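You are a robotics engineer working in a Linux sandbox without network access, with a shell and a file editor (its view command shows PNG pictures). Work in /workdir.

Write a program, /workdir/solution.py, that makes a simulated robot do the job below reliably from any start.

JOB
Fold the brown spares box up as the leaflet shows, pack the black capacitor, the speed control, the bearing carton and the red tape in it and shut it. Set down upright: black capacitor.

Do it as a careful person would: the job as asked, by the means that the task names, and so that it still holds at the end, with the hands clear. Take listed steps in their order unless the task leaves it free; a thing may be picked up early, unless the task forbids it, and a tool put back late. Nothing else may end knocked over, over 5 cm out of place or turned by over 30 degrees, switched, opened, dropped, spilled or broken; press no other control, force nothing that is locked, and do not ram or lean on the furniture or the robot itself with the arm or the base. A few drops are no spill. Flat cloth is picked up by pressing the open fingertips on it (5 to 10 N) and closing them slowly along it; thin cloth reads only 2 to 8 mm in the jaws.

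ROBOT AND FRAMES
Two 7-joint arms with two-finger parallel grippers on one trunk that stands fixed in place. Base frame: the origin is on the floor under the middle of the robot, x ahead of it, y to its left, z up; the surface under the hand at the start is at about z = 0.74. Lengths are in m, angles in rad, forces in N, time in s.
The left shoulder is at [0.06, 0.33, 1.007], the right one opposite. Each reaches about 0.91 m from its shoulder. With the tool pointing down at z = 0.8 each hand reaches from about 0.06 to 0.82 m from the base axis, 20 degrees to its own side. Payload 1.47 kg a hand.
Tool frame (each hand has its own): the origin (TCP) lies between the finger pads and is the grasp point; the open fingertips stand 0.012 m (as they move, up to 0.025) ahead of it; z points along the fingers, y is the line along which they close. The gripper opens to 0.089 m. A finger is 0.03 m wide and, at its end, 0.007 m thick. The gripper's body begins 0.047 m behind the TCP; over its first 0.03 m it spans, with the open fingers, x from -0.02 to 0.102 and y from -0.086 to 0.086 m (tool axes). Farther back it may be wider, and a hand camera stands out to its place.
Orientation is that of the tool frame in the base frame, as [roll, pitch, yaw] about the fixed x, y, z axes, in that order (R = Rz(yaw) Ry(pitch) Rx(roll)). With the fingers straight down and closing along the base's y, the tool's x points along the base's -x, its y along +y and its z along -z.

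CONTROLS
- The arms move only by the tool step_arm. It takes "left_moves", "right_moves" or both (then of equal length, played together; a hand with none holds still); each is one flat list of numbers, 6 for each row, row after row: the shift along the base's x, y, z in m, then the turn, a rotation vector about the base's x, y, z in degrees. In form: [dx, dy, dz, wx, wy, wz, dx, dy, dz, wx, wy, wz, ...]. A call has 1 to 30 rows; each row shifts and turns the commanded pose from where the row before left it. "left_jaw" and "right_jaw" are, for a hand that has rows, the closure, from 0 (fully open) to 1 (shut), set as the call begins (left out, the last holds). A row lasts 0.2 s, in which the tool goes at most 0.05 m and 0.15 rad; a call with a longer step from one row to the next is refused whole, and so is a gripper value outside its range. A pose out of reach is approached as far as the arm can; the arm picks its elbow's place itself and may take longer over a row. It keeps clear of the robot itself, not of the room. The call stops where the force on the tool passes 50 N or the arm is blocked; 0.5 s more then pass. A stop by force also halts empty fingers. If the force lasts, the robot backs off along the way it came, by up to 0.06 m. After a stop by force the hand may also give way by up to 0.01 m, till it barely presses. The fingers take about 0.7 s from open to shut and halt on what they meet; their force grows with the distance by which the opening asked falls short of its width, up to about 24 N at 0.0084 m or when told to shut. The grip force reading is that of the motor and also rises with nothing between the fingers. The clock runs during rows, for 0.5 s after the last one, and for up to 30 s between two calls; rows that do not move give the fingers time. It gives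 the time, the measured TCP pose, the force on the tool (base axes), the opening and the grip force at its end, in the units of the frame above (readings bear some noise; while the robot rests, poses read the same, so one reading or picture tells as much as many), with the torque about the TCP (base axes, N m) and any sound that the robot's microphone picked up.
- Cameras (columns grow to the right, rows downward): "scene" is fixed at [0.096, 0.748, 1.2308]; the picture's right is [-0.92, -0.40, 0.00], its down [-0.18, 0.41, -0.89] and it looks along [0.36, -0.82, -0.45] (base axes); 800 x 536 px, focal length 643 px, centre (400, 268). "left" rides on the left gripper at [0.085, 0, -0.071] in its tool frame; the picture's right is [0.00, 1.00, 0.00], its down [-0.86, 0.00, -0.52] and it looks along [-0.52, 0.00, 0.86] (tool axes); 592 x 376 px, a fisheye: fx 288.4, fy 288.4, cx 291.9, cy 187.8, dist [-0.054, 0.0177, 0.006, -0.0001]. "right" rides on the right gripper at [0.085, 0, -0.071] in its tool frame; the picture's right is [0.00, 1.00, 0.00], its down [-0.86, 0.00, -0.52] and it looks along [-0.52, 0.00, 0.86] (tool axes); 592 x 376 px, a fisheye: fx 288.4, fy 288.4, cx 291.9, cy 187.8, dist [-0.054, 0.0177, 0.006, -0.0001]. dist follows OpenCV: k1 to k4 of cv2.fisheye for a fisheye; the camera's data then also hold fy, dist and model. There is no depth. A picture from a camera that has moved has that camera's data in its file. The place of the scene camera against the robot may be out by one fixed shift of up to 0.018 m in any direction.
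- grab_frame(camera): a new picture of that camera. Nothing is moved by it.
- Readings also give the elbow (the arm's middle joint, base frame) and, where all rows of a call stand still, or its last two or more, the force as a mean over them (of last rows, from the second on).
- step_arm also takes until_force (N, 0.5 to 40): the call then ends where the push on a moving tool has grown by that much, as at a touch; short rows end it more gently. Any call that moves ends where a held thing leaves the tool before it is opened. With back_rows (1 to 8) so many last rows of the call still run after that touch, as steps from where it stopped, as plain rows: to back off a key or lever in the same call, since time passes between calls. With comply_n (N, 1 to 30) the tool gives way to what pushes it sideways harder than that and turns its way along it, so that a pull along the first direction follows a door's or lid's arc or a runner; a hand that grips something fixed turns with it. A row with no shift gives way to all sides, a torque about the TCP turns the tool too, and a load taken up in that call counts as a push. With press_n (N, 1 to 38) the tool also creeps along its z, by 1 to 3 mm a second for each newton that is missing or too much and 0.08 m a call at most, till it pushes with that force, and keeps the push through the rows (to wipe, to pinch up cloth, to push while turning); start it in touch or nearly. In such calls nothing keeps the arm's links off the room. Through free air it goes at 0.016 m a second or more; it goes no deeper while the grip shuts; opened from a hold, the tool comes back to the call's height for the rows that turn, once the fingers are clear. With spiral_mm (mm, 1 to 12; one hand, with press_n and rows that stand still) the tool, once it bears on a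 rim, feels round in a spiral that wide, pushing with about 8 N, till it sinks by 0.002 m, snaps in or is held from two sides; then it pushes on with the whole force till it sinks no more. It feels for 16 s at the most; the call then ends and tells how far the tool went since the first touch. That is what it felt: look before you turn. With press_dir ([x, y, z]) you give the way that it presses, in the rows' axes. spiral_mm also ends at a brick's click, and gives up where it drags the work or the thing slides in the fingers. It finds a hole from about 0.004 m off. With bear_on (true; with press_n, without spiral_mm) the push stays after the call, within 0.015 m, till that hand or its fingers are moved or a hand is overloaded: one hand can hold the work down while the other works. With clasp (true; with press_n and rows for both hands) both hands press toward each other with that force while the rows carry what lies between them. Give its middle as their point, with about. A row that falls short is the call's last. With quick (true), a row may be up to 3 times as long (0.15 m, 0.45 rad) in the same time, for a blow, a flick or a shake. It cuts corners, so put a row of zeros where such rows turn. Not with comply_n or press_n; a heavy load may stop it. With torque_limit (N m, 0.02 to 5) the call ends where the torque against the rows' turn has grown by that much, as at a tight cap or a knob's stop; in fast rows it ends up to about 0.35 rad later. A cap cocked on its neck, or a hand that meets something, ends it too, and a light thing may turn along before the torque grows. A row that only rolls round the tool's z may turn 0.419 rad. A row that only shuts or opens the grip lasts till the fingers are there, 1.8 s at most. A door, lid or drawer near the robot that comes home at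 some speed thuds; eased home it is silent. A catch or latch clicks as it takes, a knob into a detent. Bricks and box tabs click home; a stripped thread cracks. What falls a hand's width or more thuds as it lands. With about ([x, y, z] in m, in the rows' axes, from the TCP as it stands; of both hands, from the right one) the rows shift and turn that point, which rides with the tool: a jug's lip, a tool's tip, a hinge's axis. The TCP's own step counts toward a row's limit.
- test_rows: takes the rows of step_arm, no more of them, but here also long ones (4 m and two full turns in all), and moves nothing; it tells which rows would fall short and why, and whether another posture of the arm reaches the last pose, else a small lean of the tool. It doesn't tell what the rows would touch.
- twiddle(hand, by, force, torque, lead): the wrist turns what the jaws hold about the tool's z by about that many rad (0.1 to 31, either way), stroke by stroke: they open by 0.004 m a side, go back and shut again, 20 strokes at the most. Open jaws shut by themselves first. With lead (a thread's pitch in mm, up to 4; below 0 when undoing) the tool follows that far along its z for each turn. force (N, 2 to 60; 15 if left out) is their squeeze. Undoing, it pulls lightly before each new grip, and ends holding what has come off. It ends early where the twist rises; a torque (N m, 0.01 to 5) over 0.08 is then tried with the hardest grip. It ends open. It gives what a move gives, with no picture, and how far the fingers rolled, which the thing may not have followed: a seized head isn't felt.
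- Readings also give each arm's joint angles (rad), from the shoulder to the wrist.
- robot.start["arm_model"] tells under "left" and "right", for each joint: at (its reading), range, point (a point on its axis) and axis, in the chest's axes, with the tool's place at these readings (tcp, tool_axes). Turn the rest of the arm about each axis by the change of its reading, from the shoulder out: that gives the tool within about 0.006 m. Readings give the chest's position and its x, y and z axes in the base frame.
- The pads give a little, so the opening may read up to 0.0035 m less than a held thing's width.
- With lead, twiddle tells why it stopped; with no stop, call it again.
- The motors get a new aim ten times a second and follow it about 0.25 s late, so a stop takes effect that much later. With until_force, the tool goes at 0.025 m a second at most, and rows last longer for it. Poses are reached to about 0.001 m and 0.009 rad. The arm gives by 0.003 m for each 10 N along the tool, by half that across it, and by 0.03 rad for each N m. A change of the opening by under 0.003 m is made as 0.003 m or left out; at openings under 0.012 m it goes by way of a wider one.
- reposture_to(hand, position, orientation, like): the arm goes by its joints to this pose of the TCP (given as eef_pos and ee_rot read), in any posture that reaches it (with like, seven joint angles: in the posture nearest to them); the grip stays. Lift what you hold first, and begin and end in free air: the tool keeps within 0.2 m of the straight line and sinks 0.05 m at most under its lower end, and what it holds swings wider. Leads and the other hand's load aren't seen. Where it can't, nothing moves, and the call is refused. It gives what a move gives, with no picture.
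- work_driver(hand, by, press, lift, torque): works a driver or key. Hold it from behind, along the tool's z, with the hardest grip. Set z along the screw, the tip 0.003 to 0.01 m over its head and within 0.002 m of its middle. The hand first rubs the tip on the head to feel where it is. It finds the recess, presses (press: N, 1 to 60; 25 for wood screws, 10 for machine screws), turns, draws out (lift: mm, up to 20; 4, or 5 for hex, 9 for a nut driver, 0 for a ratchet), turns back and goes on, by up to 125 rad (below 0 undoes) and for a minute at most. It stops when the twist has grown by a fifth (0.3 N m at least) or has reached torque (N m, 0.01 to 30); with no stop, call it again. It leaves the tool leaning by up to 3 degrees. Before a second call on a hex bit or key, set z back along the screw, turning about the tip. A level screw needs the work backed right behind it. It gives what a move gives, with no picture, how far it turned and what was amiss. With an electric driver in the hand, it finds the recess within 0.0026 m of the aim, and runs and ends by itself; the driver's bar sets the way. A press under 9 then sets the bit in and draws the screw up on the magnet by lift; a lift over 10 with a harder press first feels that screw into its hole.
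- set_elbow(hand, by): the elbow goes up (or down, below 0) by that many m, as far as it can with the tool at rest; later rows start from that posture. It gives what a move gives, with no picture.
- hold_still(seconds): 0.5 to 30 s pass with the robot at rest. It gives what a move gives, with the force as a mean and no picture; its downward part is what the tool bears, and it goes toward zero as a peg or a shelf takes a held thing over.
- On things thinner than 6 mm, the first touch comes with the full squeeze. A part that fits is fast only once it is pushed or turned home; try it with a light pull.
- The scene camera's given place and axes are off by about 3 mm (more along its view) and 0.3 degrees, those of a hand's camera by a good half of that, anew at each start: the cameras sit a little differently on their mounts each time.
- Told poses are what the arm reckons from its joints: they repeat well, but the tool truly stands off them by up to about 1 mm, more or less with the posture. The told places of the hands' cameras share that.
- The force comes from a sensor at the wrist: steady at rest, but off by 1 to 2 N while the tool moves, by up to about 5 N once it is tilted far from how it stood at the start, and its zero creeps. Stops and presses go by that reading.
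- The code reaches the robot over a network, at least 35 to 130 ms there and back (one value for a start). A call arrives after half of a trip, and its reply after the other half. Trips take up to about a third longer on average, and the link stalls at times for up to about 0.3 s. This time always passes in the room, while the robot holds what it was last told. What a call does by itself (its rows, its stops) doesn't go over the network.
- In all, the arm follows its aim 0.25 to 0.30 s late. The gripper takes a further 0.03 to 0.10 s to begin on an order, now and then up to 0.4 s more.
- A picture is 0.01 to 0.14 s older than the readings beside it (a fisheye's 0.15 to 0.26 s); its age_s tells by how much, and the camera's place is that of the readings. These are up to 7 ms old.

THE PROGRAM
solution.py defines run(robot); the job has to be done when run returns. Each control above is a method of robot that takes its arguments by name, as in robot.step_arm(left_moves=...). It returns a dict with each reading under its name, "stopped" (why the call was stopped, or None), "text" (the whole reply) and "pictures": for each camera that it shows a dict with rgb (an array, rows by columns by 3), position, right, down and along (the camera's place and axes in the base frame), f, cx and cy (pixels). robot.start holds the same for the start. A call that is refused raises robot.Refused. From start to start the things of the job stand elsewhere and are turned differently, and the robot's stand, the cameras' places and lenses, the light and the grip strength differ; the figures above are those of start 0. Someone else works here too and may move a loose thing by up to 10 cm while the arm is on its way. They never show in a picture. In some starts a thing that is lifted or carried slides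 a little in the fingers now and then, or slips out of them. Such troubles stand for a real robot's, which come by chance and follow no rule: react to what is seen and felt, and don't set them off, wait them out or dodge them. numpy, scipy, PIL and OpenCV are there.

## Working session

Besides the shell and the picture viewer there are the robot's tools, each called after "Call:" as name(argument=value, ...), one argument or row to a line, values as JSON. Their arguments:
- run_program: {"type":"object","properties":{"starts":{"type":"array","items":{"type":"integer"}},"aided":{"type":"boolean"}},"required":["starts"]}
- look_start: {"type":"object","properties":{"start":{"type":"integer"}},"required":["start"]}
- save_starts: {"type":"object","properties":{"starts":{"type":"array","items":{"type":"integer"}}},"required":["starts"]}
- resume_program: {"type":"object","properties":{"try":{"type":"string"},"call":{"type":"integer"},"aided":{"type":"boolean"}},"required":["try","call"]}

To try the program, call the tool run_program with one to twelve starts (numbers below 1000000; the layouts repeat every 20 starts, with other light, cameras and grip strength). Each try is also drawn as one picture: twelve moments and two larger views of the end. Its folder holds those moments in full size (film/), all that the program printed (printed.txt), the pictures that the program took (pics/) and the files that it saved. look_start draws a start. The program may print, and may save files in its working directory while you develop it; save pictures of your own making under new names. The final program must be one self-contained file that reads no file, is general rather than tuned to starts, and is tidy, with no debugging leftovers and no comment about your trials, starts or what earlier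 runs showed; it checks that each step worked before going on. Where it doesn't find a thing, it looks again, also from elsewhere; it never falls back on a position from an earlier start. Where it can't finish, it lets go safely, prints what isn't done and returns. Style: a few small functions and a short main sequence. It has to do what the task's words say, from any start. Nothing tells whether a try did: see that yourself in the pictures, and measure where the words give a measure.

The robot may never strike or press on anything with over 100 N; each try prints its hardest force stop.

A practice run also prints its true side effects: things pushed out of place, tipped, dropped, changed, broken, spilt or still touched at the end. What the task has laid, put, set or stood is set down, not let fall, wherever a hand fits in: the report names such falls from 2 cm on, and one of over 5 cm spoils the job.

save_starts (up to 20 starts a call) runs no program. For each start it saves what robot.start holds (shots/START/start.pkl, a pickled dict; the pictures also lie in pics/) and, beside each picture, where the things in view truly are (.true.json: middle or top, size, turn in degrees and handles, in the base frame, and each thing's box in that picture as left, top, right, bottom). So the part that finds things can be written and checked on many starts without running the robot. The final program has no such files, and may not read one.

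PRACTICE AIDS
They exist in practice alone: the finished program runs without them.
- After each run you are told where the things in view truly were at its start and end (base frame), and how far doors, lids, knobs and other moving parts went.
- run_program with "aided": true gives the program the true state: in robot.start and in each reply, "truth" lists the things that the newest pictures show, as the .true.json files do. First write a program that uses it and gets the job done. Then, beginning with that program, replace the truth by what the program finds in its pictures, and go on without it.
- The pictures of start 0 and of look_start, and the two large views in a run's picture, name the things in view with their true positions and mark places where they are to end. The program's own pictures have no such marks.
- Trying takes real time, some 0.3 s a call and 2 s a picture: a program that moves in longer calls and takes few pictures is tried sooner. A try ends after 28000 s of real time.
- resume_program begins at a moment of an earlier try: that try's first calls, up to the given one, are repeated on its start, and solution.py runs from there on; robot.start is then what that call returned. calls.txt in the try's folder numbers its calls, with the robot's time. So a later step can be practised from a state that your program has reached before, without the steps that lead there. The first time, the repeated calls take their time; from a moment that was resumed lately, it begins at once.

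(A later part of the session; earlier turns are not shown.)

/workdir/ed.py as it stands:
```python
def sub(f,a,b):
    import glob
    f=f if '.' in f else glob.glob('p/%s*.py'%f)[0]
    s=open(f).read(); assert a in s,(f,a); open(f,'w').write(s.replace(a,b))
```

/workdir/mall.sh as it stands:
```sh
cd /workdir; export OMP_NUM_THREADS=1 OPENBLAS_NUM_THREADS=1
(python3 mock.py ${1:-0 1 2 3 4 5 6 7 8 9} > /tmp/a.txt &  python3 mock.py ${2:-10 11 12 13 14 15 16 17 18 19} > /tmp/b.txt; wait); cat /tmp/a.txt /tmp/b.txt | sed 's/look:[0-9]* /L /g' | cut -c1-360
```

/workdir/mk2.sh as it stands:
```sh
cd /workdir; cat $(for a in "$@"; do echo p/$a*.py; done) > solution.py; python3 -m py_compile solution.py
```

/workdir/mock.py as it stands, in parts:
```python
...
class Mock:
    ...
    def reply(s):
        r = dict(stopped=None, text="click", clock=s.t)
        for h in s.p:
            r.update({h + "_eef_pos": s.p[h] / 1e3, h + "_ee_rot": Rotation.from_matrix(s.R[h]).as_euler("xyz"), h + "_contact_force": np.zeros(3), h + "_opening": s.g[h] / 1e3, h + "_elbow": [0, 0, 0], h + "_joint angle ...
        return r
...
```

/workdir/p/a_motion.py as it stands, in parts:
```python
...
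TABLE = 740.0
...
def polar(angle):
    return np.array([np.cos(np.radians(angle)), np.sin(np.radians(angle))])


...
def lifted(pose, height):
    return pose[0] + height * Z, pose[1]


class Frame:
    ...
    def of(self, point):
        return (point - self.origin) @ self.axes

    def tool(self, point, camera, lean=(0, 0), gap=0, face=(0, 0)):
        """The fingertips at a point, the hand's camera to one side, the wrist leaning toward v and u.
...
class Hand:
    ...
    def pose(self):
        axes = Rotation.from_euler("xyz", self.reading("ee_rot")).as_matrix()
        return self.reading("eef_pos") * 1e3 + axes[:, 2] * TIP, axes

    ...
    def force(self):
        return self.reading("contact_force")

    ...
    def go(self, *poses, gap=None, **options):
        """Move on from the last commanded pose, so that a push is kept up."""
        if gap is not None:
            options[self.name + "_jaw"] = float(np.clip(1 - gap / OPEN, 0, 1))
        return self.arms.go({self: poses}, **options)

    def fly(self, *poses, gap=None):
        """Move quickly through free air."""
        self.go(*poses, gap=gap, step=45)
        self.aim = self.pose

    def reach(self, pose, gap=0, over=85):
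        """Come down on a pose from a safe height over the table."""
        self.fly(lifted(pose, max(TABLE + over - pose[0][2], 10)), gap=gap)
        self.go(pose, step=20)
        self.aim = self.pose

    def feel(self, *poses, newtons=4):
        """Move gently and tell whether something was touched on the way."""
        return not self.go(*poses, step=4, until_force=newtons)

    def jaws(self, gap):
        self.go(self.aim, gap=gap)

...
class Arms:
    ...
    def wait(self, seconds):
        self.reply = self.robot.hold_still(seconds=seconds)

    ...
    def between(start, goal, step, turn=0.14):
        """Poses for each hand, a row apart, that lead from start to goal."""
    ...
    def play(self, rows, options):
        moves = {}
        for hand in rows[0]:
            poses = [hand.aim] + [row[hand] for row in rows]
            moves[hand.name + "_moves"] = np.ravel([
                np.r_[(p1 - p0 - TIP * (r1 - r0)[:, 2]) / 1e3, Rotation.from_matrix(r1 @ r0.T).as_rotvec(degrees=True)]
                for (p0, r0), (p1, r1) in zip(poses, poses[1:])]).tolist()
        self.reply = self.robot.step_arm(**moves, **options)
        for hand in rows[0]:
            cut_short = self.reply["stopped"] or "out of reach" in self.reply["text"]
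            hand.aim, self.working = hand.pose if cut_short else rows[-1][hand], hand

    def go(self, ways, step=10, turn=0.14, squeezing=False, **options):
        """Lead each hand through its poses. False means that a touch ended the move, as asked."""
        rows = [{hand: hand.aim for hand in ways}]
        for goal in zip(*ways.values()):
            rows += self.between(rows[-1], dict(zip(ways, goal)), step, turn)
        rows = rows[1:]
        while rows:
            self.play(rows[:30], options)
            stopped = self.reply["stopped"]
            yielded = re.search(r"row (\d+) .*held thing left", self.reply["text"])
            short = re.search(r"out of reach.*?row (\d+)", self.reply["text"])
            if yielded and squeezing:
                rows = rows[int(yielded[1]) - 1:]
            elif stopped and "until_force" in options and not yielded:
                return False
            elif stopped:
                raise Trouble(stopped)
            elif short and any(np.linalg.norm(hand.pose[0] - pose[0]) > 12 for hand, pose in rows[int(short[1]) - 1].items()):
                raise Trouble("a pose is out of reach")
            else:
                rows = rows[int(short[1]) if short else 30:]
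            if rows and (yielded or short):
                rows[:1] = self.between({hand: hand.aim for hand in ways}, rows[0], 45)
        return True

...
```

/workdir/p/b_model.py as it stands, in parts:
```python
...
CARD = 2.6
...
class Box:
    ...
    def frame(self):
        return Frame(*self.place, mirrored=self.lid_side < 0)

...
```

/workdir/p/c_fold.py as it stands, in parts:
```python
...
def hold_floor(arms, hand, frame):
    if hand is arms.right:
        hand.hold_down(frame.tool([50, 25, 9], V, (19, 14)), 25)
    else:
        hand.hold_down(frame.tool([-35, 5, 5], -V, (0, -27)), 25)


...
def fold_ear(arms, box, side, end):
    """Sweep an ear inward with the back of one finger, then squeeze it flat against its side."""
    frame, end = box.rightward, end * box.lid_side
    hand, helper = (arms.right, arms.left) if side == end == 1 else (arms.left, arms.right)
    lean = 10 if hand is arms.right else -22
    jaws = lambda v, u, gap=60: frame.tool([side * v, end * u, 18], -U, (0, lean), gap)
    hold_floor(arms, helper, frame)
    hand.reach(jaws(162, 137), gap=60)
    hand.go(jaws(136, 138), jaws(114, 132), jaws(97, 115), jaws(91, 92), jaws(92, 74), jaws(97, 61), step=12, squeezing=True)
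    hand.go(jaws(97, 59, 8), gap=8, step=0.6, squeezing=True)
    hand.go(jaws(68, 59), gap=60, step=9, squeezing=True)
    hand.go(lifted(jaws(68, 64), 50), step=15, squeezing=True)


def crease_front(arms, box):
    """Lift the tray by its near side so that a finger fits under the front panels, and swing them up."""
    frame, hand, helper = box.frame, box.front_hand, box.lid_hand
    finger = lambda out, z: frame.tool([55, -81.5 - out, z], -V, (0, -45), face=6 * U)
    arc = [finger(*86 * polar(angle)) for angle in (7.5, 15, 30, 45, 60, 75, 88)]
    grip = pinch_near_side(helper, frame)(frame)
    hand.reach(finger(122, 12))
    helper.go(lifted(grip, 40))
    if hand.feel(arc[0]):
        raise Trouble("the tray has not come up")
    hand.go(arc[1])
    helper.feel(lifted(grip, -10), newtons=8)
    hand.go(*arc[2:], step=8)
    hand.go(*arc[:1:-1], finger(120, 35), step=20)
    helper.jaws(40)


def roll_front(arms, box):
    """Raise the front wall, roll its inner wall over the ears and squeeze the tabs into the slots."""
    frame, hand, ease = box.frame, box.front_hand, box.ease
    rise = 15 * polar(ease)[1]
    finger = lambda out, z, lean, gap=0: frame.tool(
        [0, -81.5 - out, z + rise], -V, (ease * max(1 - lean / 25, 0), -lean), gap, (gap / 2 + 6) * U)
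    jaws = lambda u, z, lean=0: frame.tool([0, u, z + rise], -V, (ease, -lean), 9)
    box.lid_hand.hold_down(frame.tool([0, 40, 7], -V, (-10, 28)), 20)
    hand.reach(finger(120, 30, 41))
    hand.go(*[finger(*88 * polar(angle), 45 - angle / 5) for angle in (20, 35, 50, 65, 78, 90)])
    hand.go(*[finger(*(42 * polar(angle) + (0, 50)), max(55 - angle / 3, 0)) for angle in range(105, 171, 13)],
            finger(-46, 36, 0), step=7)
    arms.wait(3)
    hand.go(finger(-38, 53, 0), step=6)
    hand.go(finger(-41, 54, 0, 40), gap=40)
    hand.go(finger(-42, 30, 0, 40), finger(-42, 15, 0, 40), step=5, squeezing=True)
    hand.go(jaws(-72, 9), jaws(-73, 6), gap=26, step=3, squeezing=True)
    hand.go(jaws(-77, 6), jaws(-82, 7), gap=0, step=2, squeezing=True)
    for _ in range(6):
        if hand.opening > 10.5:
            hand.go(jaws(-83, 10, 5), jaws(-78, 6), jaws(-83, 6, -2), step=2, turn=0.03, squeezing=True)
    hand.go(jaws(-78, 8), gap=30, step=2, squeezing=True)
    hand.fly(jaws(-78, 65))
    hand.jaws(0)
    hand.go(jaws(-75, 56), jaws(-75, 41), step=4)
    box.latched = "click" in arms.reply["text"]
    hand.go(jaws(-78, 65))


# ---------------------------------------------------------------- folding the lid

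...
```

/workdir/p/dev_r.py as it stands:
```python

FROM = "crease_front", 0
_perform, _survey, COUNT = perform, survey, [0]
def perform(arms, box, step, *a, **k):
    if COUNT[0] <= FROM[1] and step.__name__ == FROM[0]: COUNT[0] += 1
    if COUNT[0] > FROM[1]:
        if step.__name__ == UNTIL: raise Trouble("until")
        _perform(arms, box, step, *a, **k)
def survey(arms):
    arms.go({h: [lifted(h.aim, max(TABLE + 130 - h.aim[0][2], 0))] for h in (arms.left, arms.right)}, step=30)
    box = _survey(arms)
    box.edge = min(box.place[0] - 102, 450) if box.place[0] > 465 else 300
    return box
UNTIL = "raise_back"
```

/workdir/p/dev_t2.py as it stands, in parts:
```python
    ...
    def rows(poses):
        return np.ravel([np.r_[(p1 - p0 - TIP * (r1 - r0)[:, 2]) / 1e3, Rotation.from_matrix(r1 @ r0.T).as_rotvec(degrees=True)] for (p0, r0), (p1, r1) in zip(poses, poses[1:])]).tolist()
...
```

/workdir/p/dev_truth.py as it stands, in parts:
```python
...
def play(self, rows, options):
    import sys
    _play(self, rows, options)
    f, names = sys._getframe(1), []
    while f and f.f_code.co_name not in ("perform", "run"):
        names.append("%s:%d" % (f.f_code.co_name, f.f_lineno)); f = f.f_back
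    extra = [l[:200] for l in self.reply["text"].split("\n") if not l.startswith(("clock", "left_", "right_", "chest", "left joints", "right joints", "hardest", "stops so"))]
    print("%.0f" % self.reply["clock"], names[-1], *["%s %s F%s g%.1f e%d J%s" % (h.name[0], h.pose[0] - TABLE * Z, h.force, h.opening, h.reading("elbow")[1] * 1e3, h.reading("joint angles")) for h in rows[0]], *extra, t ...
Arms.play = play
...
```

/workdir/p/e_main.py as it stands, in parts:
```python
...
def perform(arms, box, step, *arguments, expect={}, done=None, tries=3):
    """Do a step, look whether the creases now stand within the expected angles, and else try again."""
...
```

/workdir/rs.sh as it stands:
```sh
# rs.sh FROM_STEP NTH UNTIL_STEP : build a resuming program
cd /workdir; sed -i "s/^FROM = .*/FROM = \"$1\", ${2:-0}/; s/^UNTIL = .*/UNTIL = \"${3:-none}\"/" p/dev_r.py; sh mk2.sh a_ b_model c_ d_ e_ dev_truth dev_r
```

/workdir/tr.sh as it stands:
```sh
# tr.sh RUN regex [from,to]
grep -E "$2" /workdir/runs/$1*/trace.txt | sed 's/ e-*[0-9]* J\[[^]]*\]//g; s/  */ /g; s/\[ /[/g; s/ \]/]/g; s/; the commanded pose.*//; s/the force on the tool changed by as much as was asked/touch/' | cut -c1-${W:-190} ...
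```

```bash
cd /workdir; sh tr.sh 049 '_front|let_go'
```

```text
268 crease_front:449 r [341.2 214.5 84.6] F[0.6 0.5 0.4] g40.1 LS83 RS84
270 crease_front:449 r [340.8 214.2 24.3] F[0.6 -0.3 0.2] g40.1 
271 crease_front:449 r [341.1 214.3 24.3] F[0.4 0.1 0.4] g2.9 RS90
273 crease_front:450 l [376. 424. 85.5] F[-0.1 0. 0.8] g0.0 
274 crease_front:450 l [376.5 423.5 7.4] F[0.3 0.5 0.6] g0.0 
276 crease_front:451 r [342. 214.9 65.6] F[0.4 0. -0.3] g2.9 RS80 box437,218,25,-179,10
278 crease_front:452 l [377.3 386.1 8.] F[-0.1 1.5 0.3] g0.0 FW3 WT1
279 crease_front:454 l [377.1 383.5 18.9] F[0.4 2. -0.2] g0.0 FW7 IW3 WT4
283 crease_front:455 r [342.8 214.6 24.8] F[0.8 -1.1 1.8] g2.9 stopped in row 13 (right hand): touch
286 crease_front:456 l [379.2 303. 82.3] F[0. 2.2 0.2] g0.0 FW84 IW6 WT7
289 crease_front:457 l [375.4 420.2 30.9] F[0.2 0.4 0.7] g0.0 FW39 IW1 WT1
290 crease_front:458 r [342.1 214.6 24.7] F[0.6 -0.1 0.3] g40.1 RS84
296 roll_front:468 r [439.7 177.3 84.5] F[-0.4 0.4 1.1] g0.0 
298 roll_front:468 r [440.1 177.1 14.8] F[-0.1 -0.9 0.4] g0.0 
300 roll_front:468 r [438.8 177.3 5.3] F[0.7 1. 12.] g0.0 
300 roll_front:468 r [438.8 177.2 5.] F[-0.7 -0.9 18.2] g0.0 
302 roll_front:469 l [434.9 423.2 85.2] F[0.2 0.4 0.9] g0.0 
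304 roll_front:469 l [434.8 423.5 25.7] F[0.5 0.8 1.] g0.0 
308 roll_front:470 l [437. 304.5 86.] F[0.4 2. 0.] g0.0 FW88 IW4 WT5
311 roll_front:471 l [441.1 260.6 49.7] F[-6.8 8. 27.6] g0.0 FW92 IW45 LFE106 RFE107 WT51
316 roll_front:474 l [438.2 265.4 54.3] F[1.2 0.5 2.8] g0.0 FW82 IW42 LFE94 RFE94 WT55
317 roll_front:475 l [437.9 283. 55.6] F[0.8 0.4 4.5] g40.3 FW47 IW47 LFE86 RFE85 WT61
320 roll_front:476 l [438.7 281.8 17.1] F[1.9 1.5 5.3] g44.4 FW66 LFE107 LS90 RFE106 RS90 WT70
322 roll_front:477 l [438.9 287.4 10.7] F[0.2 -4.5 8.5] g31.2 FW51 IW49 LFE87 RFE87
324 roll_front:478 l [438.5 297.3 11.] F[-1. -1.9 8.8] g31.2 FW38 LFE86 RFE86 WT73
326 roll_front:481 l [438.9 299.3 9.9] F[-0.5 0.1 8.4] g30.0 FW35 LFE93 RFE92 WT76
329 roll_front:481 l [438.7 299.3 9.9] F[0.1 0.5 8.] g30.0 IW47 LFE98 LS87 RFE98 RS87 WT78
332 roll_front:481 l [438.6 299.6 9.8] F[0.6 0.1 8.] g30.0 LFE101 LS86 RFE101 WT80
335 roll_front:481 l [438.6 299.3 9.9] F[-1.3 -0.4 8.5] g30.0 IW45
338 roll_front:481 l [438.7 299.3 9.9] F[-0.6 -0.2 8.6] g30.0 
341 roll_front:481 l [438.6 299.1 10.] F[-0.5 -0.3 8.2] g30.0 
343 roll_front:482 l [437.9 295.9 9.9] F[0.9 2.3 4.9] g35.3 FW42 IW43 LFE113 RFE113
344 roll_front:483 l [437.2 295.2 65.6] F[-0.3 0.4 1.] g30.0 IW26 LFE94 LS83 RFE94 RS84 WT46
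346 roll_front:484 l [437.4 295.7 65.7] F[-0.3 0.5 0.5] g0.0 FW41 WT44
348 roll_front:485 l [437. 292.5 40.8] F[-0.2 0.6 0.7] g0.0 
349 roll_front:487 l [437.6 296.2 64.9] F[-0.1 0.8 0.5] g0.0 
```

```bash
cd /workdir; ls runs/049_start14/film; python3 - <<'E'
import cv2,glob,numpy as np
fs=sorted(glob.glob('runs/049_start14/film/*'))
ims=[cv2.resize(cv2.imread(f)[60:330,150:420],None,fx=2,fy=2,interpolation=cv2.INTER_CUBIC) for f in fs[6:9]]
cv2.imwrite('v/a.png',np.hstack(ims))
E
```

```text
00_260s.png
01_264s.png
02_264s.png
03_278s.png
04_294s.png
05_294s.png
06_311s.png
07_311s.png
08_329s.png
09_348s.png
10_348s.png
11_352s.png
```

View /workdir/v/a.png

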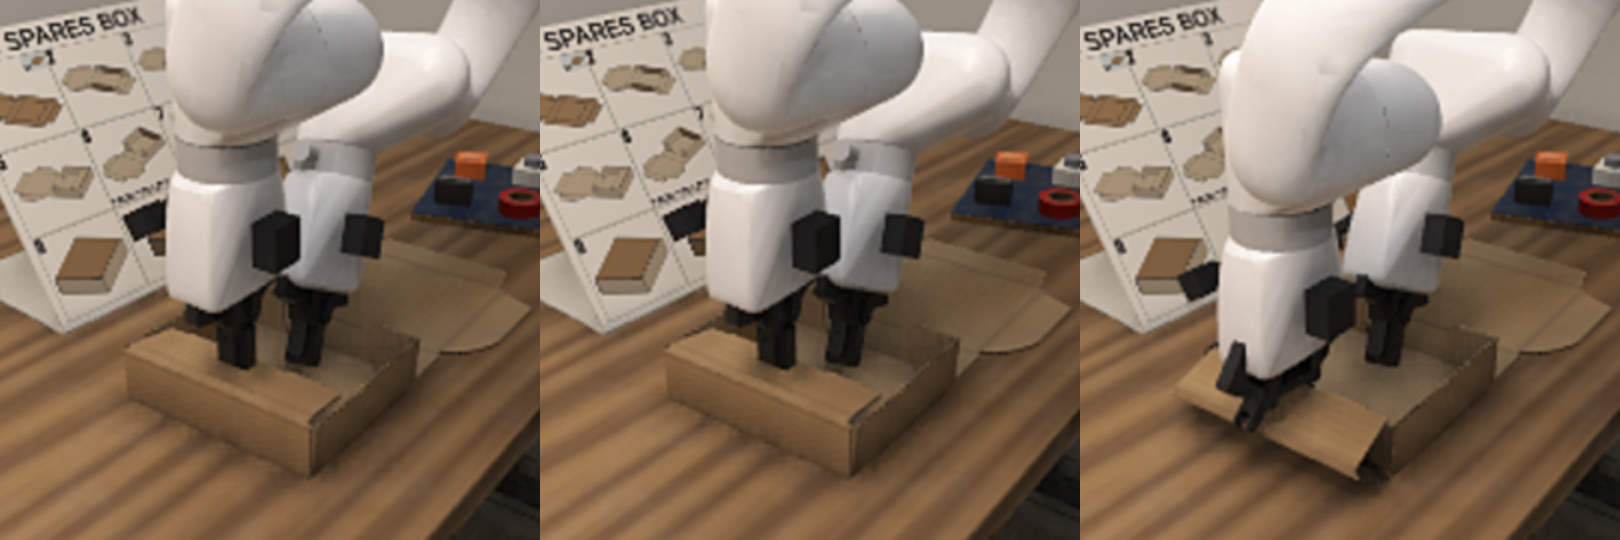

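```bash
cd /workdir
python3 - <<'E'
from ed import sub
s=open('p/c_fold.py').read()
a=s.index('    hand.go(*[finger(*88 * polar'); b=s.index('    hand.go(jaws(-72, 9)')
s=s[:a]+'''    hand.go(*[finger(*88 * polar(angle), 45 - angle / 5) for angle in (20, 35, 50, 65, 78, 90)])
    hand.go(*[finger(*(39 * polar(angle) + (0, 50)), 40 - angle / 7) for angle in (105, 120, 135, 150)], step=7)
    arms.wait(3)
    hand.go(finger(-34, 69, 18, 42), gap=42, step=12)
    for point in [(-35, 53, 15), (-38.5, 41, 8), (-41.5, 28, 0), (-42.5, 15, 0)]:
        hand.go(finger(*point, 42), step=5, squeezing=True)
'''+s[b:]
open('p/c_fold.py','w').write(s)
sub('dev_truth','''for h in rows[0]], *extra''','''for h in rows[0]], *["(%s F%s)" % (h.name[0], h.force.round().astype(int)) for h in (self.left, self.right) if h not in rows[0] and np.abs(h.force).max() > 3], *extra''')
E
sh rs.sh roll_front 0 raise_back; grep -n grab runs/049_start14/calls.txt | tail -6
```

```text
123:123 264.7 s grab_frame
124:124 264.8 s grab_frame
138:138 294.4 s grab_frame
139:139 294.5 s grab_frame
166:166 352.2 s grab_frame
167:167 352.2 s grab_frame
```

Call:
resume_program(
  try="049_start14",
  call=139,
  aided=true,
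)

```text
start 14: the program ran to its end; ended at 345 s after 37 calls; force stops 0; side effects: none; picture: runs/050_start14/film.png
truly, at the start (base frame, m): brown spares box middle [0.367, 0.205, 0.741], turned 174.0 degrees; black capacitor middle [0.504, -0.224, 0.768], turned -159.0 degrees; brown spares box inside top [0.367, 0.203, 0.743], turned 174.0 degrees; speed control middle [0.452, -0.348, 0.77], turned -170.0 degrees; bearing carton middle [0.533, -0.325, 0.764], turned -156.0 degrees; red tape middle [0.424, -0.25, 0.761], turned -164.0 degrees; spares board middle [0.479, -0.288, 0.746], turned -164.0 degrees; brown spares box left back ear middle [0.476, 0.088, 0.741], turned to 0.0 degrees (shut 90.0, open 0.0); brown spares box left side middle [0.487, 0.193, 0.741], turned to 0.0 degrees (shut 90.0, open 0.0); brown spares box back wall middle [0.357, 0.1, 0.741], turned to -0.0 degrees (shut 90.0, open 0.0); brown spares box left lid wing middle [0.456, -0.014, 0.741], turned to 0.0 degrees (shut 90.0, open 0.0); brown spares box lid middle [0.347, 0.0, 0.741], turned to 0.0 degrees (shut 90.0, open 0.0); brown spares box left front ear middle [0.498, 0.3, 0.741], turned to -0.0 degrees (shut 90.0, open 0.0); brown spares box lid flap middle [0.337, -0.096, 0.741], turned to 0.0 degrees (shut 90.0, open 0.0); brown spares box front wall middle [0.377, 0.31, 0.741], turned to -0.0 degrees (shut 90.0, open 0.0); box leaflet middle [0.726, 0.054, 0.873], turned -89.0 degrees
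truly, at the end (base frame, m): brown spares box middle [0.442, 0.227, 0.741], turned -179.0 degrees; black capacitor middle [0.504, -0.224, 0.768], turned -159.0 degrees; brown spares box inside top [0.442, 0.225, 0.743], turned -179.0 degrees; speed control middle [0.452, -0.348, 0.77], turned -170.0 degrees; bearing carton middle [0.533, -0.325, 0.764], turned -156.0 degrees; red tape middle [0.424, -0.25, 0.761], turned -164.0 degrees; brown spares box wall top middle [0.441, 0.305, 0.79], turned to 86.2 degrees (shut 90.0, open 0.0); brown spares box front wall middle [0.441, 0.308, 0.766], turned to 89.4 degrees (shut 90.0, open 0.0); brown spares box inner wall middle [0.441, 0.301, 0.766], turned to 92.9 degrees (shut 90.0, open 0.0); brown spares box left front ear middle [0.509, 0.306, 0.766], turned to 89.6 degrees (shut 90.0, open 0.0); brown spares box lid middle [0.446, 0.02, 0.742], turned to -0.0 degrees (shut 90.0, open 0.0); brown spares box left back ear middle [0.514, 0.152, 0.766], turned to 94.5 degrees (shut 90.0, open 0.0); brown spares box left side middle [0.539, 0.228, 0.766], turned to 89.0 degrees (shut 90.0, open 0.0); brown spares box left lid wing middle [0.556, 0.019, 0.742], turned to 1.1 degrees (shut 90.0, open 0.0); brown spares box back wall middle [0.444, 0.121, 0.741], turned to 0.0 degrees (shut 90.0, open 0.0); brown spares box right back ear middle [0.374, 0.149, 0.766], turned to 93.5 degrees (shut 90.0, open 0.0)
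truly, parts that move: brown spares box left back ear turns from 90 (shut) to 0 (open) degrees: 0 at the start, 0 to 95 on the way, 94.5 at the end; brown spares box left side turns from 90 (shut) to 0 (open) degrees: 0 at the start, 0 to 91.6 on the way, 89 at the end; brown spares box back wall turns from 90 (shut) to 0 (open) degrees: -0 at the start, -0.2 to 0.4 on the way, 0 at the end; brown spares box left lid wing turns from 90 (shut) to 0 (open) degrees: 0 at the start, 0 to 1.2 on the way, 1.1 at the end; brown spares box lid turns from 90 (shut) to 0 (open) degrees: 0 at the start, -0.1 to 0 on the way, -0 at the end; brown spares box left front ear turns from 90 (shut) to 0 (open) degrees: -0 at the start, -0 to 111.7 on the way, 89.6 at the end; brown spares box lid flap turns from 90 (shut) to 0 (open) degrees: 0 at the start, 0 to 0 on the way, 0 at the end; brown spares box front wall turns from 90 (shut) to 0 (open) degrees: -0 at the start, -0 to 92.4 on the way, 89.4 at the end
J [ 0.1 -0.3 -0.2  2.3 -0.1  1.  -0. ] [ 0.5  0.1  0.3  1.8 -0.2  1.1  0.8]
299 first 439,217,-89 front39 nfe94 nbe94 ffe94 fbe95
edge 270 work [450. 230.]
345 oll_front 442,227,-89 front89 top86 inner93 nfe90 far89 ffe90
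FAIL Trouble('until') perform:851
```

```bash
cd /workdir; sh tr.sh 050 '_front|let_go' 6,40
```

```text
308 roll_front:469 l [434.5 423.5 26.1] F[0.1 0.8 0.8] g0.0 (r F[-1 0 19]) 
312 roll_front:470 l [436.8 303.9 85.5] F[-0.3 1.7 1.1] g0.0 (r F[0 0 19]) FW88 IW4 WT5
315 roll_front:471 l [438.6 270.6 69.6] F[-0.5 2.3 4.9] g0.0 (r F[0 0 19]) FW92 IW13 LFE112 RFE113 WT42
319 roll_front:473 l [438.1 289.2 61.9] F[0.4 0.5 4.7] g42.5 (r F[-1 0 19]) IW11 LFE106 RFE107 WT47
320 roll_front:475 l [439. 288.4 50.4] F[-0.5 0.1 10.2] g42.7 (r F[0 0 19]) IW14 LFE104 RFE104 WT64
322 roll_front:475 l [439.1 285.6 40.5] F[-0.3 0.1 8.5] g42.7 (r F[0 0 18]) FW91 IW19 LS91 RS91 WT83
323 roll_front:475 l [439.3 279.7 33.2] F[-3.8 -6.1 13.9] g44.4 (r F[0 1 18]) IW32 LFE101 RFE101
324 roll_front:475 l [439.2 281.2 20.2] F[-0.5 1.6 3.4] g43.9 (r F[0 -2 4]) stopped in row 3 (left hand): the held thing left the tool
325 roll_front:475 l [439.2 281.4 17.1] F[-0.2 -1.5 7.2] g43.9 (r F[0 -1 4]) IW45
327 roll_front:476 l [439.5 285.3 16.2] F[-9.2 -5.3 26.8] g35.3 (r F[1 0 3]) IW61 LFE90 RFE90
329 roll_front:477 l [442.2 291.3 16.8] F[-3.7 -10.8 21.7] g33.6 (r F[1 1 4]) box440,223,1,-180,0
330 roll_front:480 l [438.3 297.5 11.5] F[0. 1.8 1.2] g21.1 stopped in row 4 (left hand): the held thing left the tool
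332 roll_front:480 l [438.8 297.2 11.8] F[-4.1 -1.6 12.7] g20.9 IW80 LS89 RFE91 RS89 WT84
335 roll_front:480 l [439.9 298.5 11.2] F[-3.4 -1.6 15.2] g9.1 FW90 IW107 WT73 box442,220,1,-179,0
336 roll_front:481 l [437.4 295.7 8.] F[-0.1 0.8 0.4] g30.5 IW102 RFE90 WT77
337 roll_front:482 l [437.5 295.7 65.4] F[-0.3 1. 0.8] g30.5 
339 roll_front:483 l [437.9 296. 65.] F[-0.3 0.7 0.3] g0.0 
341 roll_front:484 l [437.6 291.5 42.8] F[-8.7 -2. 23.8] g0.0 heard: click, click IW94 WT86 box443,225,2,-179,0
342 roll_front:486 l [438. 295.3 64.9] F[-0.2 0.8 0.4] g0.0 box442,227,1,-179,0
```

```bash
cd /workdir
python3 - <<'E'
from ed import sub
s=open('p/c_fold.py').read()
a=s.index('    arms.wait(3)\n    hand.go(finger(-34'); b=s.index('# ---------------------------------------------------------------- folding the lid')
s=s[:a]+'''    hand.go(finger(-34, 69, 18, 42), gap=42, step=12)
    hand.go(finger(-35, 53, 15, 42), finger(-35, 40, 8, 42), step=5, squeezing=True)
    arms.wait(3)
    hand.go(finger(-39, 54, 12, 42), step=5, squeezing=True)
    hand.go(finger(-40, 41, 8, 42), finger(-42, 25, 0, 42), step=5, squeezing=True)
    hand.go(jaws(-72, 22), gap=24, step=8, squeezing=True)
    hand.go(jaws(-72, 7), step=4, squeezing=True)
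    hand.go(jaws(-77, 7), jaws(-82, 7), gap=0, step=2, squeezing=True)
    for _ in range(6):
        if hand.opening > 10.5:
            hand.go(jaws(-83, 10, 5), jaws(-78, 6), jaws(-83, 6, -2), step=2, turn=0.03, squeezing=True)
    wall = frame.of(hand.pose[0])[1] + 2
    top = lambda z: frame.tool([0, wall, z + rise], -V, (ease, 0))
    hand.go(jaws(wall, 8), gap=30, step=2, squeezing=True)
    hand.fly(top(62))
    hand.jaws(0)
    hand.feel(top(38), newtons=18)
    box.latched = "click" in arms.reply["text"]


'''+s[b:]
open('p/c_fold.py','w').write(s)
sub('a_','''        for hand in rows[0]:
            cut_short = self.reply["stopped"] or "out of reach" in self.reply["text"]
            hand.aim, self.working = hand.pose if cut_short else rows[-1][hand], hand
''','''        for hand in rows[0]:
            hand.aim = hand.pose if "out of reach" in self.reply["text"] else rows[-1][hand]
        if self.reply["stopped"]:
            self.left.aim, self.right.aim = self.left.pose, self.right.pose
''')
sub('a_','''        rows = [{hand: hand.aim for hand in ways}]
''','''        self.working = next(iter(ways))
        holding = {hand: hand.aim for hand in (self.left, self.right) if hand not in ways}
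        rows = [{hand: hand.aim for hand in ways}]
''')
sub('a_','''                rows = rows[int(yielded[1]) - 1:]
''','''                rows = [row | holding for row in rows[int(yielded[1]) - 1:]]
''')
sub('a_','''self.between({hand: hand.aim for hand in ways}, rows[0], 45)''','''self.between({hand: hand.aim for hand in rows[0]}, rows[0], 45)''')
E
sh tr.sh 046_start4 fold_ear 10,24; sed -n 83,92p runs/046_start4/calls.txt
```

```text
198 fold_ear:431 r [481.3 205.5 64.8] F[0.2 0.1 0.] g60.0
209 fold_ear:426 r [495.7 243.7 84.] F[-0.1 0. 0.1] g0.0
210 fold_ear:426 r [496.4 243.7 17.1] F[0.1 0.1 0.1] g0.0
212 fold_ear:426 r [496. 243.8 7.3] F[2.2 2.6 12.4] g0.0
213 fold_ear:426 r [496.1 243.8 7.1] F[2.4 1.4 20.3] g0.0
217 fold_ear:427 l [709.7 133.7 84.7] F[-0.5 0. -0.4] g60.4
218 fold_ear:427 l [709.9 133. 15.2] F[-0.3 0.3 0.] g60.4
222 fold_ear:428 l [641.8 199. 18.6] F[-3.7 -9.3 7.] g61.2
225 fold_ear:429 l [642. 207.8 17.6] F[-0.1 -4.5 0.1] g8.4
226 fold_ear:430 l [614.2 208.7 14.8] F[1.2 -2.6 1.9] g60.4
228 fold_ear:431 l [614.8 205.5 64.6] F[-0.2 -0.1 0.2] g60.4
240 fold_ear:426 r [488.2 249.3 84.7] F[0.3 -0.1 0.2] g0.0
242 fold_ear:426 r [487.9 250.8 17.1] F[0.1 0. 0.] g0.0
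244 fold_ear:426 r [488.8 249.2 7.3] F[2.8 2.3 12.7] g0.0
245 fold_ear:426 r [488.8 249.1 7.] F[2.6 2.9 18.9] g0.0
83 188.2 s step_arm
84 192.4 s step_arm
85 194.8 s step_arm
86 197.0 s step_arm
87 198.5 s step_arm
88 202.6 s step_arm
89 202.7 s grab_frame
90 202.8 s grab_frame
91 208.6 s step_arm
92 210.2 s step_arm
```

```bash
cd /workdir; python3 - <<'E'
from ed import sub
s=open('p/c_fold.py').read()
a=s.index('    lean = 10 if hand is arms.right'); b=s.index('def crease_front')
s=s[:a]+'''    first, last = (10, 10) if hand is arms.right else (-5, -22) if end > 0 else (-22, -22)
    jaws = lambda v, u, z=20, lean=first, gap=60: frame.tool([side * v, end * u, z], -U, (0, lean), gap)
    hold_floor(arms, helper, frame)
    hand.reach(jaws(162, 137, 16), gap=60)
    hand.go(jaws(136, 138, 16), jaws(114, 132, 16), jaws(97, 115, 19), jaws(91, 92, 24), jaws(92, 74, 23), jaws(97, 61),
            step=12, squeezing=True)
    hand.go(jaws(97, 59, gap=8), gap=8, step=0.6, squeezing=True)
    hand.go(jaws(68, 59, lean=last), gap=60, step=9, squeezing=True)
    hand.go(jaws(68, 64, 68, last), step=15, squeezing=True)


'''+s[b:]
open('p/c_fold.py','w').write(s)
E
sh rs.sh fold_ear 1 crease_lid; sh mall.sh "0 4 14" "15 6 10"
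```

```text
0 [450. 230.] 555s ork_place:410 rJ6 22; fold_ear:441 gap 22
4 [552. 272.] 553s fold_ear:441 gap 8; L rfar 638; uck_wings:617 gap 21
14 [450. 230.] 550s h_to_edge:362 lJ6 20; ork_place:410 rJ6 22; fold_ear:441 gap 21
15 [450. 230.] 552s fold_ear:441 gap 24; fold_wing:553 llim4 8
6 [552. 169.] 552s fold_ear:440 lfar 639; fold_ear:441 gap 18; fold_wing:552 lSHORT 3; fold_flap:568 lSHORT 3; uck_wings:615 rlim7 13
10 [487. 270.] 554s fold_ear:441 gap 13; pack:686 rJ6 20
```

```bash
cd /workdir; python3 - <<'E'
from ed import sub
sub('c_','''jaws(91, 92, 24), jaws(92, 74, 23), jaws(97, 61),
            step=12, squeezing=True)
    hand.go(jaws(97, 59, gap=8), gap=8, step=0.6, squeezing=True)
    hand.go(jaws(68, 59, lean=last), gap=60, step=9, squeezing=True)''','''jaws(91, 92, 24),
            jaws(92, 74, 23, (first + last) / 2), jaws(97, 61, 20, last), step=12, squeezing=True)
    hand.go(jaws(97, 59, 20, last, 8), gap=8, step=0.6, squeezing=True)
    hand.go(jaws(68, 59, 20, last), gap=60, step=9, squeezing=True)''')
sub('c_','lambda v, u, z=20, lean=first','lambda v, u, z, lean=first')
E
sh rs.sh fold_ear 1 none; sh mall.sh "4" "10"
```

```text
4 [552. 272.] 553s fold_ear:441 gap 8; L rfar 638; uck_wings:617 gap 21
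10 [487. 270.] 555s fold_ear:441 gap 13; pack:686 rJ6 20
```

Call:
resume_program(
  try="046_start4",
  call=90,
  aided=true,
)

```text
start 4: the program ran to its end; ended at 706 s after 262 calls; force stops 0; side effects: none; picture: runs/051_start4/film.png
truly, at the start (base frame, m): brown spares box middle [0.637, 0.304, 0.741], turned -10.0 degrees; black capacitor middle [0.605, -0.087, 0.768], turned -112.0 degrees; brown spares box inside top [0.638, 0.306, 0.743], turned -10.0 degrees; speed control middle [0.661, -0.209, 0.77], turned -123.0 degrees; bearing carton middle [0.699, -0.134, 0.764], turned -109.0 degrees; red tape middle [0.57, -0.163, 0.761], turned -117.0 degrees; brown spares box left front ear middle [0.5, 0.219, 0.741], turned to -0.0 degrees (shut 90.0, open 0.0); brown spares box left side middle [0.519, 0.325, 0.741], turned to 0.0 degrees (shut 90.0, open 0.0); brown spares box left back ear middle [0.537, 0.428, 0.741], turned to 0.0 degrees (shut 90.0, open 0.0); brown spares box front wall middle [0.619, 0.2, 0.741], turned to -0.0 degrees (shut 90.0, open 0.0); brown spares box wall top middle [0.614, 0.173, 0.741], turned to -0.0 degrees (shut 90.0, open 0.0); brown spares box inner wall middle [0.61, 0.146, 0.741], turned to -0.0 degrees (shut 90.0, open 0.0); spares board middle [0.635, -0.149, 0.746], turned -117.0 degrees; brown spares box back wall middle [0.656, 0.408, 0.741], turned to -0.0 degrees (shut 90.0, open 0.0); brown spares box left lid wing middle [0.565, 0.529, 0.741], turned to 0.0 degrees (shut 90.0, open 0.0); brown spares box right front ear middle [0.737, 0.177, 0.741], turned to -0.0 degrees (shut 90.0, open 0.0)
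truly, at the end (base frame, m): brown spares box middle [0.552, 0.17, 0.741], turned 14.0 degrees; brown spares box inside top [0.551, 0.171, 0.743], turned 14.0 degrees; speed control middle [0.662, -0.209, 0.77], turned -123.0 degrees; red tape middle [0.537, 0.001, 0.749], turned -92.0 degrees; brown spares box wall top middle [0.571, 0.094, 0.79], turned to 83.1 degrees (shut 90.0, open 0.0); brown spares box back wall middle [0.532, 0.249, 0.766], turned to 90.6 degrees (shut 90.0, open 0.0); brown spares box lid middle [0.551, 0.174, 0.786], turned to 92.1 degrees (shut 90.0, open 0.0); brown spares box front wall middle [0.572, 0.09, 0.766], turned to 89.4 degrees (shut 90.0, open 0.0); brown spares box inner wall middle [0.57, 0.097, 0.767], turned to 96.0 degrees (shut 90.0, open 0.0); brown spares box right lid wing middle [0.641, 0.195, 0.767], turned to 87.8 degrees (shut 90.0, open 0.0); brown spares box right front ear middle [0.637, 0.11, 0.766], turned to 89.6 degrees (shut 90.0, open 0.0); brown spares box right side middle [0.645, 0.194, 0.766], turned to 89.7 degrees (shut 90.0, open 0.0); spares board middle [0.635, -0.149, 0.746], turned -117.0 degrees; brown spares box left lid wing middle [0.461, 0.149, 0.767], turned to 87.8 degrees (shut 90.0, open 0.0); brown spares box left side middle [0.458, 0.146, 0.766], turned to 89.6 degrees (shut 90.0, open 0.0); box leaflet middle [0.959, -0.026, 0.873], turned -70.0 degrees
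truly, parts that move: brown spares box left front ear turns from 90 (shut) to 0 (open) degrees: -0 at the start, -12.5 to 172 on the way, 89.6 at the end; brown spares box left side turns from 90 (shut) to 0 (open) degrees: 0 at the start, 0 to 140.5 on the way, 89.6 at the end; brown spares box left back ear turns from 90 (shut) to 0 (open) degrees: 0 at the start, -12.5 to 172 on the way, 93.2 at the end; brown spares box front wall turns from 90 (shut) to 0 (open) degrees: -0 at the start, -0 to 92.6 on the way, 89.4 at the end; brown spares box wall top turns from 90 (shut) to 0 (open) degrees: -0 at the start, -0 to 97.8 on the way, 83.1 at the end; brown spares box inner wall turns from 90 (shut) to 0 (open) degrees: -0 at the start, -0 to 108.2 on the way, 96 at the end; brown spares box back wall turns from 90 (shut) to 0 (open) degrees: -0 at the start, -0 to 90.6 on the way, 90.6 at the end; brown spares box left lid wing turns from 90 (shut) to 0 (open) degrees: 0 at the start, -0.2 to 97.1 on the way, 87.8 at the end
J [-0.2 -0.1 -0.   2.   0.   1.  -0.2] [ 0.5  0.4  0.2  1.5 -0.2  1.2  0.8]
207 first 546,270,91 nfe94
edge 340 work [450. 273.]
239 fold_ear 544,267,91 ffe95
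270 fold_ear 543,265,90 nbe94
302 fold_ear 540,262,90 nfe91 fbe94
332 ase_front 542,263,90 front39
375 oll_front 541,261,90 front90 top81 inner98 ffe90
387 to_middle 553,169,104 near89
418 aise_back 553,170,104 back32
441 fold_wing 552,170,104 nw36
463 fold_wing 551,170,104 fw36
492 fold_flap 551,171,104 back5 flap99
520 aise_back 551,172,104 back11
pack: stopped in row 5 (right hand): the held thing left the tool; the commanded pose is now the measured one
540 pack 551,172,104
pack: stopped in row 9 (right hand): the held thing left the tool; the commanded pose is now the measured one
560 pack 551,172,104
582 pack 551,172,104
603 pack 551,172,104
640 rease_lid 551,172,104 back46 lid25
673 uck_wings 552,170,104 back84 lid59 nw86 fw87
705 _lid_shut 552,170,104 back91 lid92
```

```bash
cd /workdir; W=150 sh tr.sh 051 'roll_front' 7,40; W=150 sh tr.sh 051 'pack|let_go' 1,28
```

```text
347 roll_front:474 r [542.3 176.3 89.6] F[-0.4 -1.3 1.] g0.0 (l F[0 -2 19]) FW87 IW4 WT5
349 roll_front:475 r [543.6 210. 74.3] F[0.2 -1.4 5.2] g0.0 (l F[0 -1 18]) FW93 IW13 LFE116 RFE109 WT38
350 roll_front:476 r [543.8 190.9 66.7] F[-0.5 -0.1 4.] g42.8 (l F[0 -1 18]) IW11 LFE110 RFE107 WT41
352 roll_front:477 r [544. 195.1 49.6] F[-1.3 1.4 11.2] g43.7 (l F[1 -2 18]) IW33 LFE104 RFE104 RS84 WT59
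356 roll_front:479 r [543.8 193.8 52.5] F[0.3 -1.2 2.8] g42.4 (l F[0 -1 19]) FW91 IW27 LFE100 LS85 RFE98 WT57
358 roll_front:480 r [543.3 199.1 31.7] F[0.4 0.8 4.8] g43.2 (l F[0 -2 19]) IW41 LFE94 LS89 RFE94 RS89 WT85
360 roll_front:481 r [542.6 192.8 30.4] F[-1.1 -0.3 6.3] g26.0 (l F[0 -1 18]) IW44 LFE92 LS90 RFE92 RS90 WT97
362 roll_front:482 r [543.6 192.6 14.9] F[-0.8 -1.6 6.6] g25.6 (l F[0 -1 19]) IW58
363 roll_front:483 r [543.4 187.5 15.6] F[3.9 8.3 2.5] g18.0 (l F[0 -2 19]) FW89 IW87 LFE90 RFE90 RS89 WT80
366 roll_front:486 r [543.2 183.2 15.4] F[0.5 1.9 6.] g9.2 (l F[0 -2 19]) FW90 IW108 LS88 WT72
367 roll_front:489 r [542.5 185.2 11.7] F[0.1 -0.2 0.] g30.4 (l F[-1 -2 19]) IW103 WT76
369 roll_front:490 r [543.6 185.5 64.5] F[0.1 -0.1 0.] g30.4 (l F[-1 -2 20]) 
371 roll_front:491 r [543.4 185.3 64.9] F[0.2 -0.2 0.3] g0.0 (l F[-1 -2 19]) 
373 roll_front:492 r [543.3 187.1 54.] F[-2.8 -3.2 13.7] g0.0 (l F[0 -2 19]) heard: click, click IW98 LFE91 RFE91 WT81
524 pack:672 l [481. 449.4 239.3] F[0. -0.2 -0.2] g0.0 
525 pack:673 r [583.1 -88.5 190.3] F[-0.2 -0.1 0.6] g88.8 
526 pack:675 r [569.9 -227.1 170.1] F[-0.2 -0.1 0.9] g88.8 
529 pack:679 r [663.8 -206.3 71.9] F[0. 0. 0.6] g66.8 
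530 pack:685 r [662.6 -206.2 20.1] F[-0.3 0.1 1.] g66.8 
532 pack:686 r [662.4 -206.1 20.1] F[-0.3 -0.1 0.6] g44.9 
534 pack:689 r [646.1 -120.8 76.5] F[-0.3 -0.7 0.5] g0.0 stopped in row 5 (right hand): the held thing left the tool
535 let_go:243 r [646. -121.2 76.8] F[0.1 0. 0.6] g0.0 
536 let_go:244 r [636. -142.5 132.3] F[-0.2 -0.4 0.4] g0.0 
543 pack:672 l [480.9 450.9 239.5] F[-0.1 0. -0.4] g0.0 
545 pack:675 r [554.5 -167.5 170.4] F[-0.1 -0.2 0.2] g0.0 
547 pack:679 r [572. -159.9 65.5] F[0.1 -0.2 0.7] g75.6 
549 pack:685 r [572.2 -162.4 14.9] F[-0.2 0. 0.4] g75.6 
551 pack:686 r [572.2 -162.3 15.] F[-0.3 -0.3 0.7] g52.0 
553 pack:689 r [523.5 85.5 70.2] F[0.1 -0.3 0.3] g0.0 stopped in row 9 (right hand): the held thing left the tool
554 let_go:243 r [523.9 85.5 70.2] F[-0.1 0.1 0.5] g0.0 
556 let_go:244 r [523.1 77.6 129.4] F[0.1 -0.2 0.] g0.0 
563 pack:672 l [480.7 450.5 240.2] F[-0.2 0.2 -0.5] g0.0 
564 pack:675 r [557.6 -177.7 169.7] F[0. -0.2 0.3] g0.0 
567 pack:679 r [700.4 -131.1 70.3] F[-0.2 -0.4 0.1] g61.9 
568 pack:685 r [699.8 -130.6 19.4] F[0.5 -0.4 0.4] g61.9 
570 pack:686 r [699.6 -130.8 19.1] F[0.1 -0.4 0.3] g40.0 
573 pack:689 r [596.4 159.3 25.5] F[0.1 -0.3 -0.4] g40.0 
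575 pack:690 r [597.1 159.5 10.1] F[0.3 0.3 0.6] g40.0 stopped in row 6 (right hand): touch
576 pack:691 r [596.6 159.8 10.2] F[0.2 -0.4 0.3] g54.4 
577 pack:692 r [596.5 159.3 74.1] F[-0.3 -0.2 0.] g54.0 
585 pack:672 l [480.3 450.5 240.] F[0.1 0.3 -0.4] g0.0 
586 pack:675 r [535.8 -118.2 170.7] F[-0.1 -0.1 0.5] g54.4 
```

View /workdir/runs/051_start4/film.png

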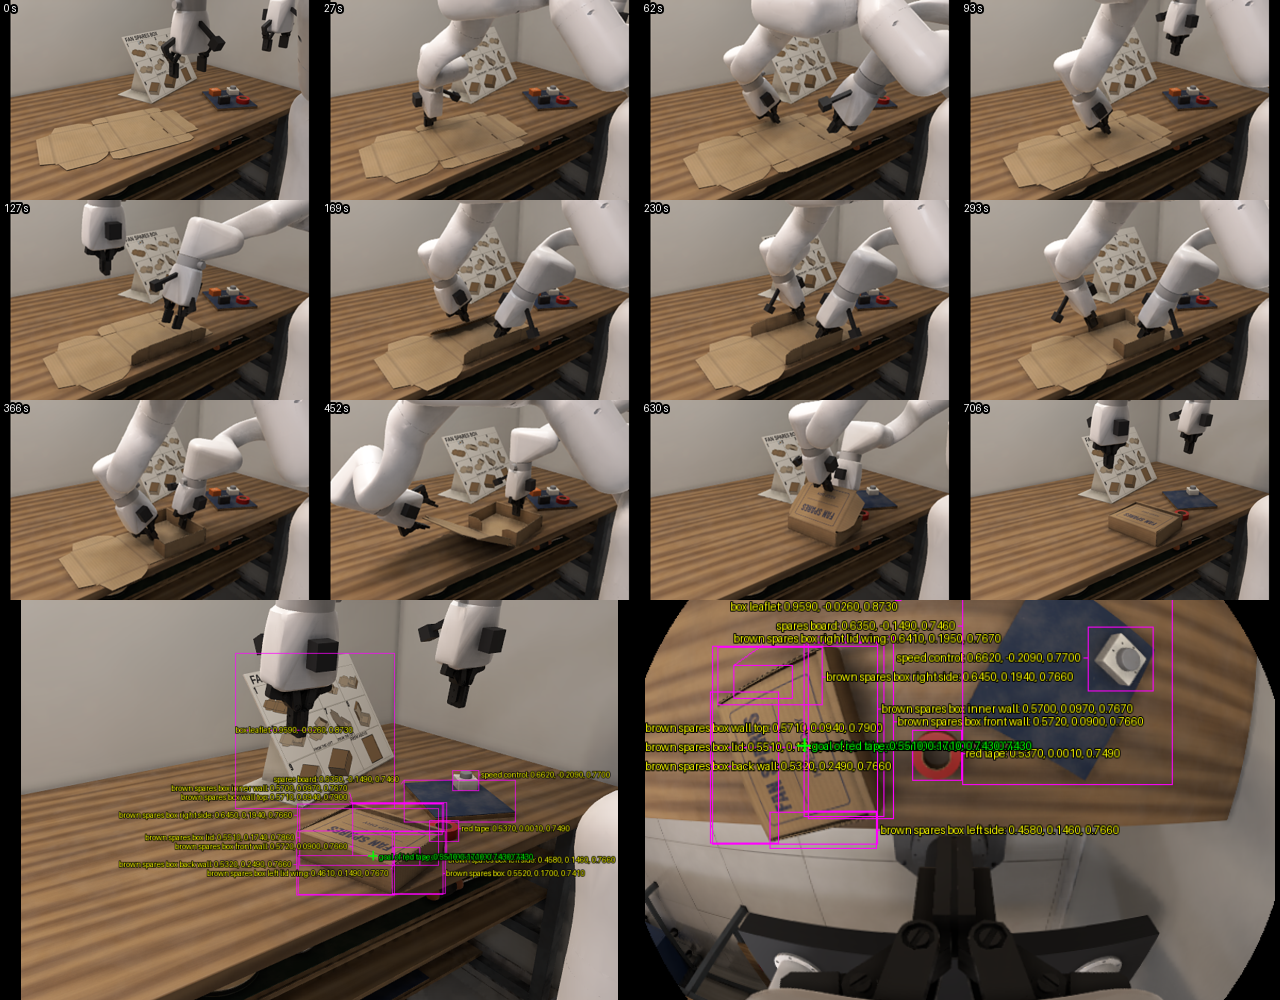

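```bash
cd /workdir; python3 - <<'E'
from ed import sub
sub('d_','''    hand.fly(lifted(grip, clear + TABLE - place[2]), over(clear), over(CARD + 16))
    hand.feel(over(CARD - 5), newtons=3)
    hand.jaws(width + 14)
''','''    hand.go(lifted(grip, clear + TABLE - place[2]), over(clear), over(CARD + 16), step=28)
    hand.feel(over(CARD - 5), newtons=3)
    hand.jaws(width + 14)
    box.packed.add(name)
''')
sub('b_','''        self.latched = False
''','''        self.latched, self.packed = False, set()
''')
sub('e_','''perform(arms, box, pack, name)''','''perform(arms, box, pack, name, done=lambda box: name in box.packed, tries=5)''')
E
sh mk2.sh a_ b_model c_ d_ e_ dev_truth
```

```text
(no output)
```

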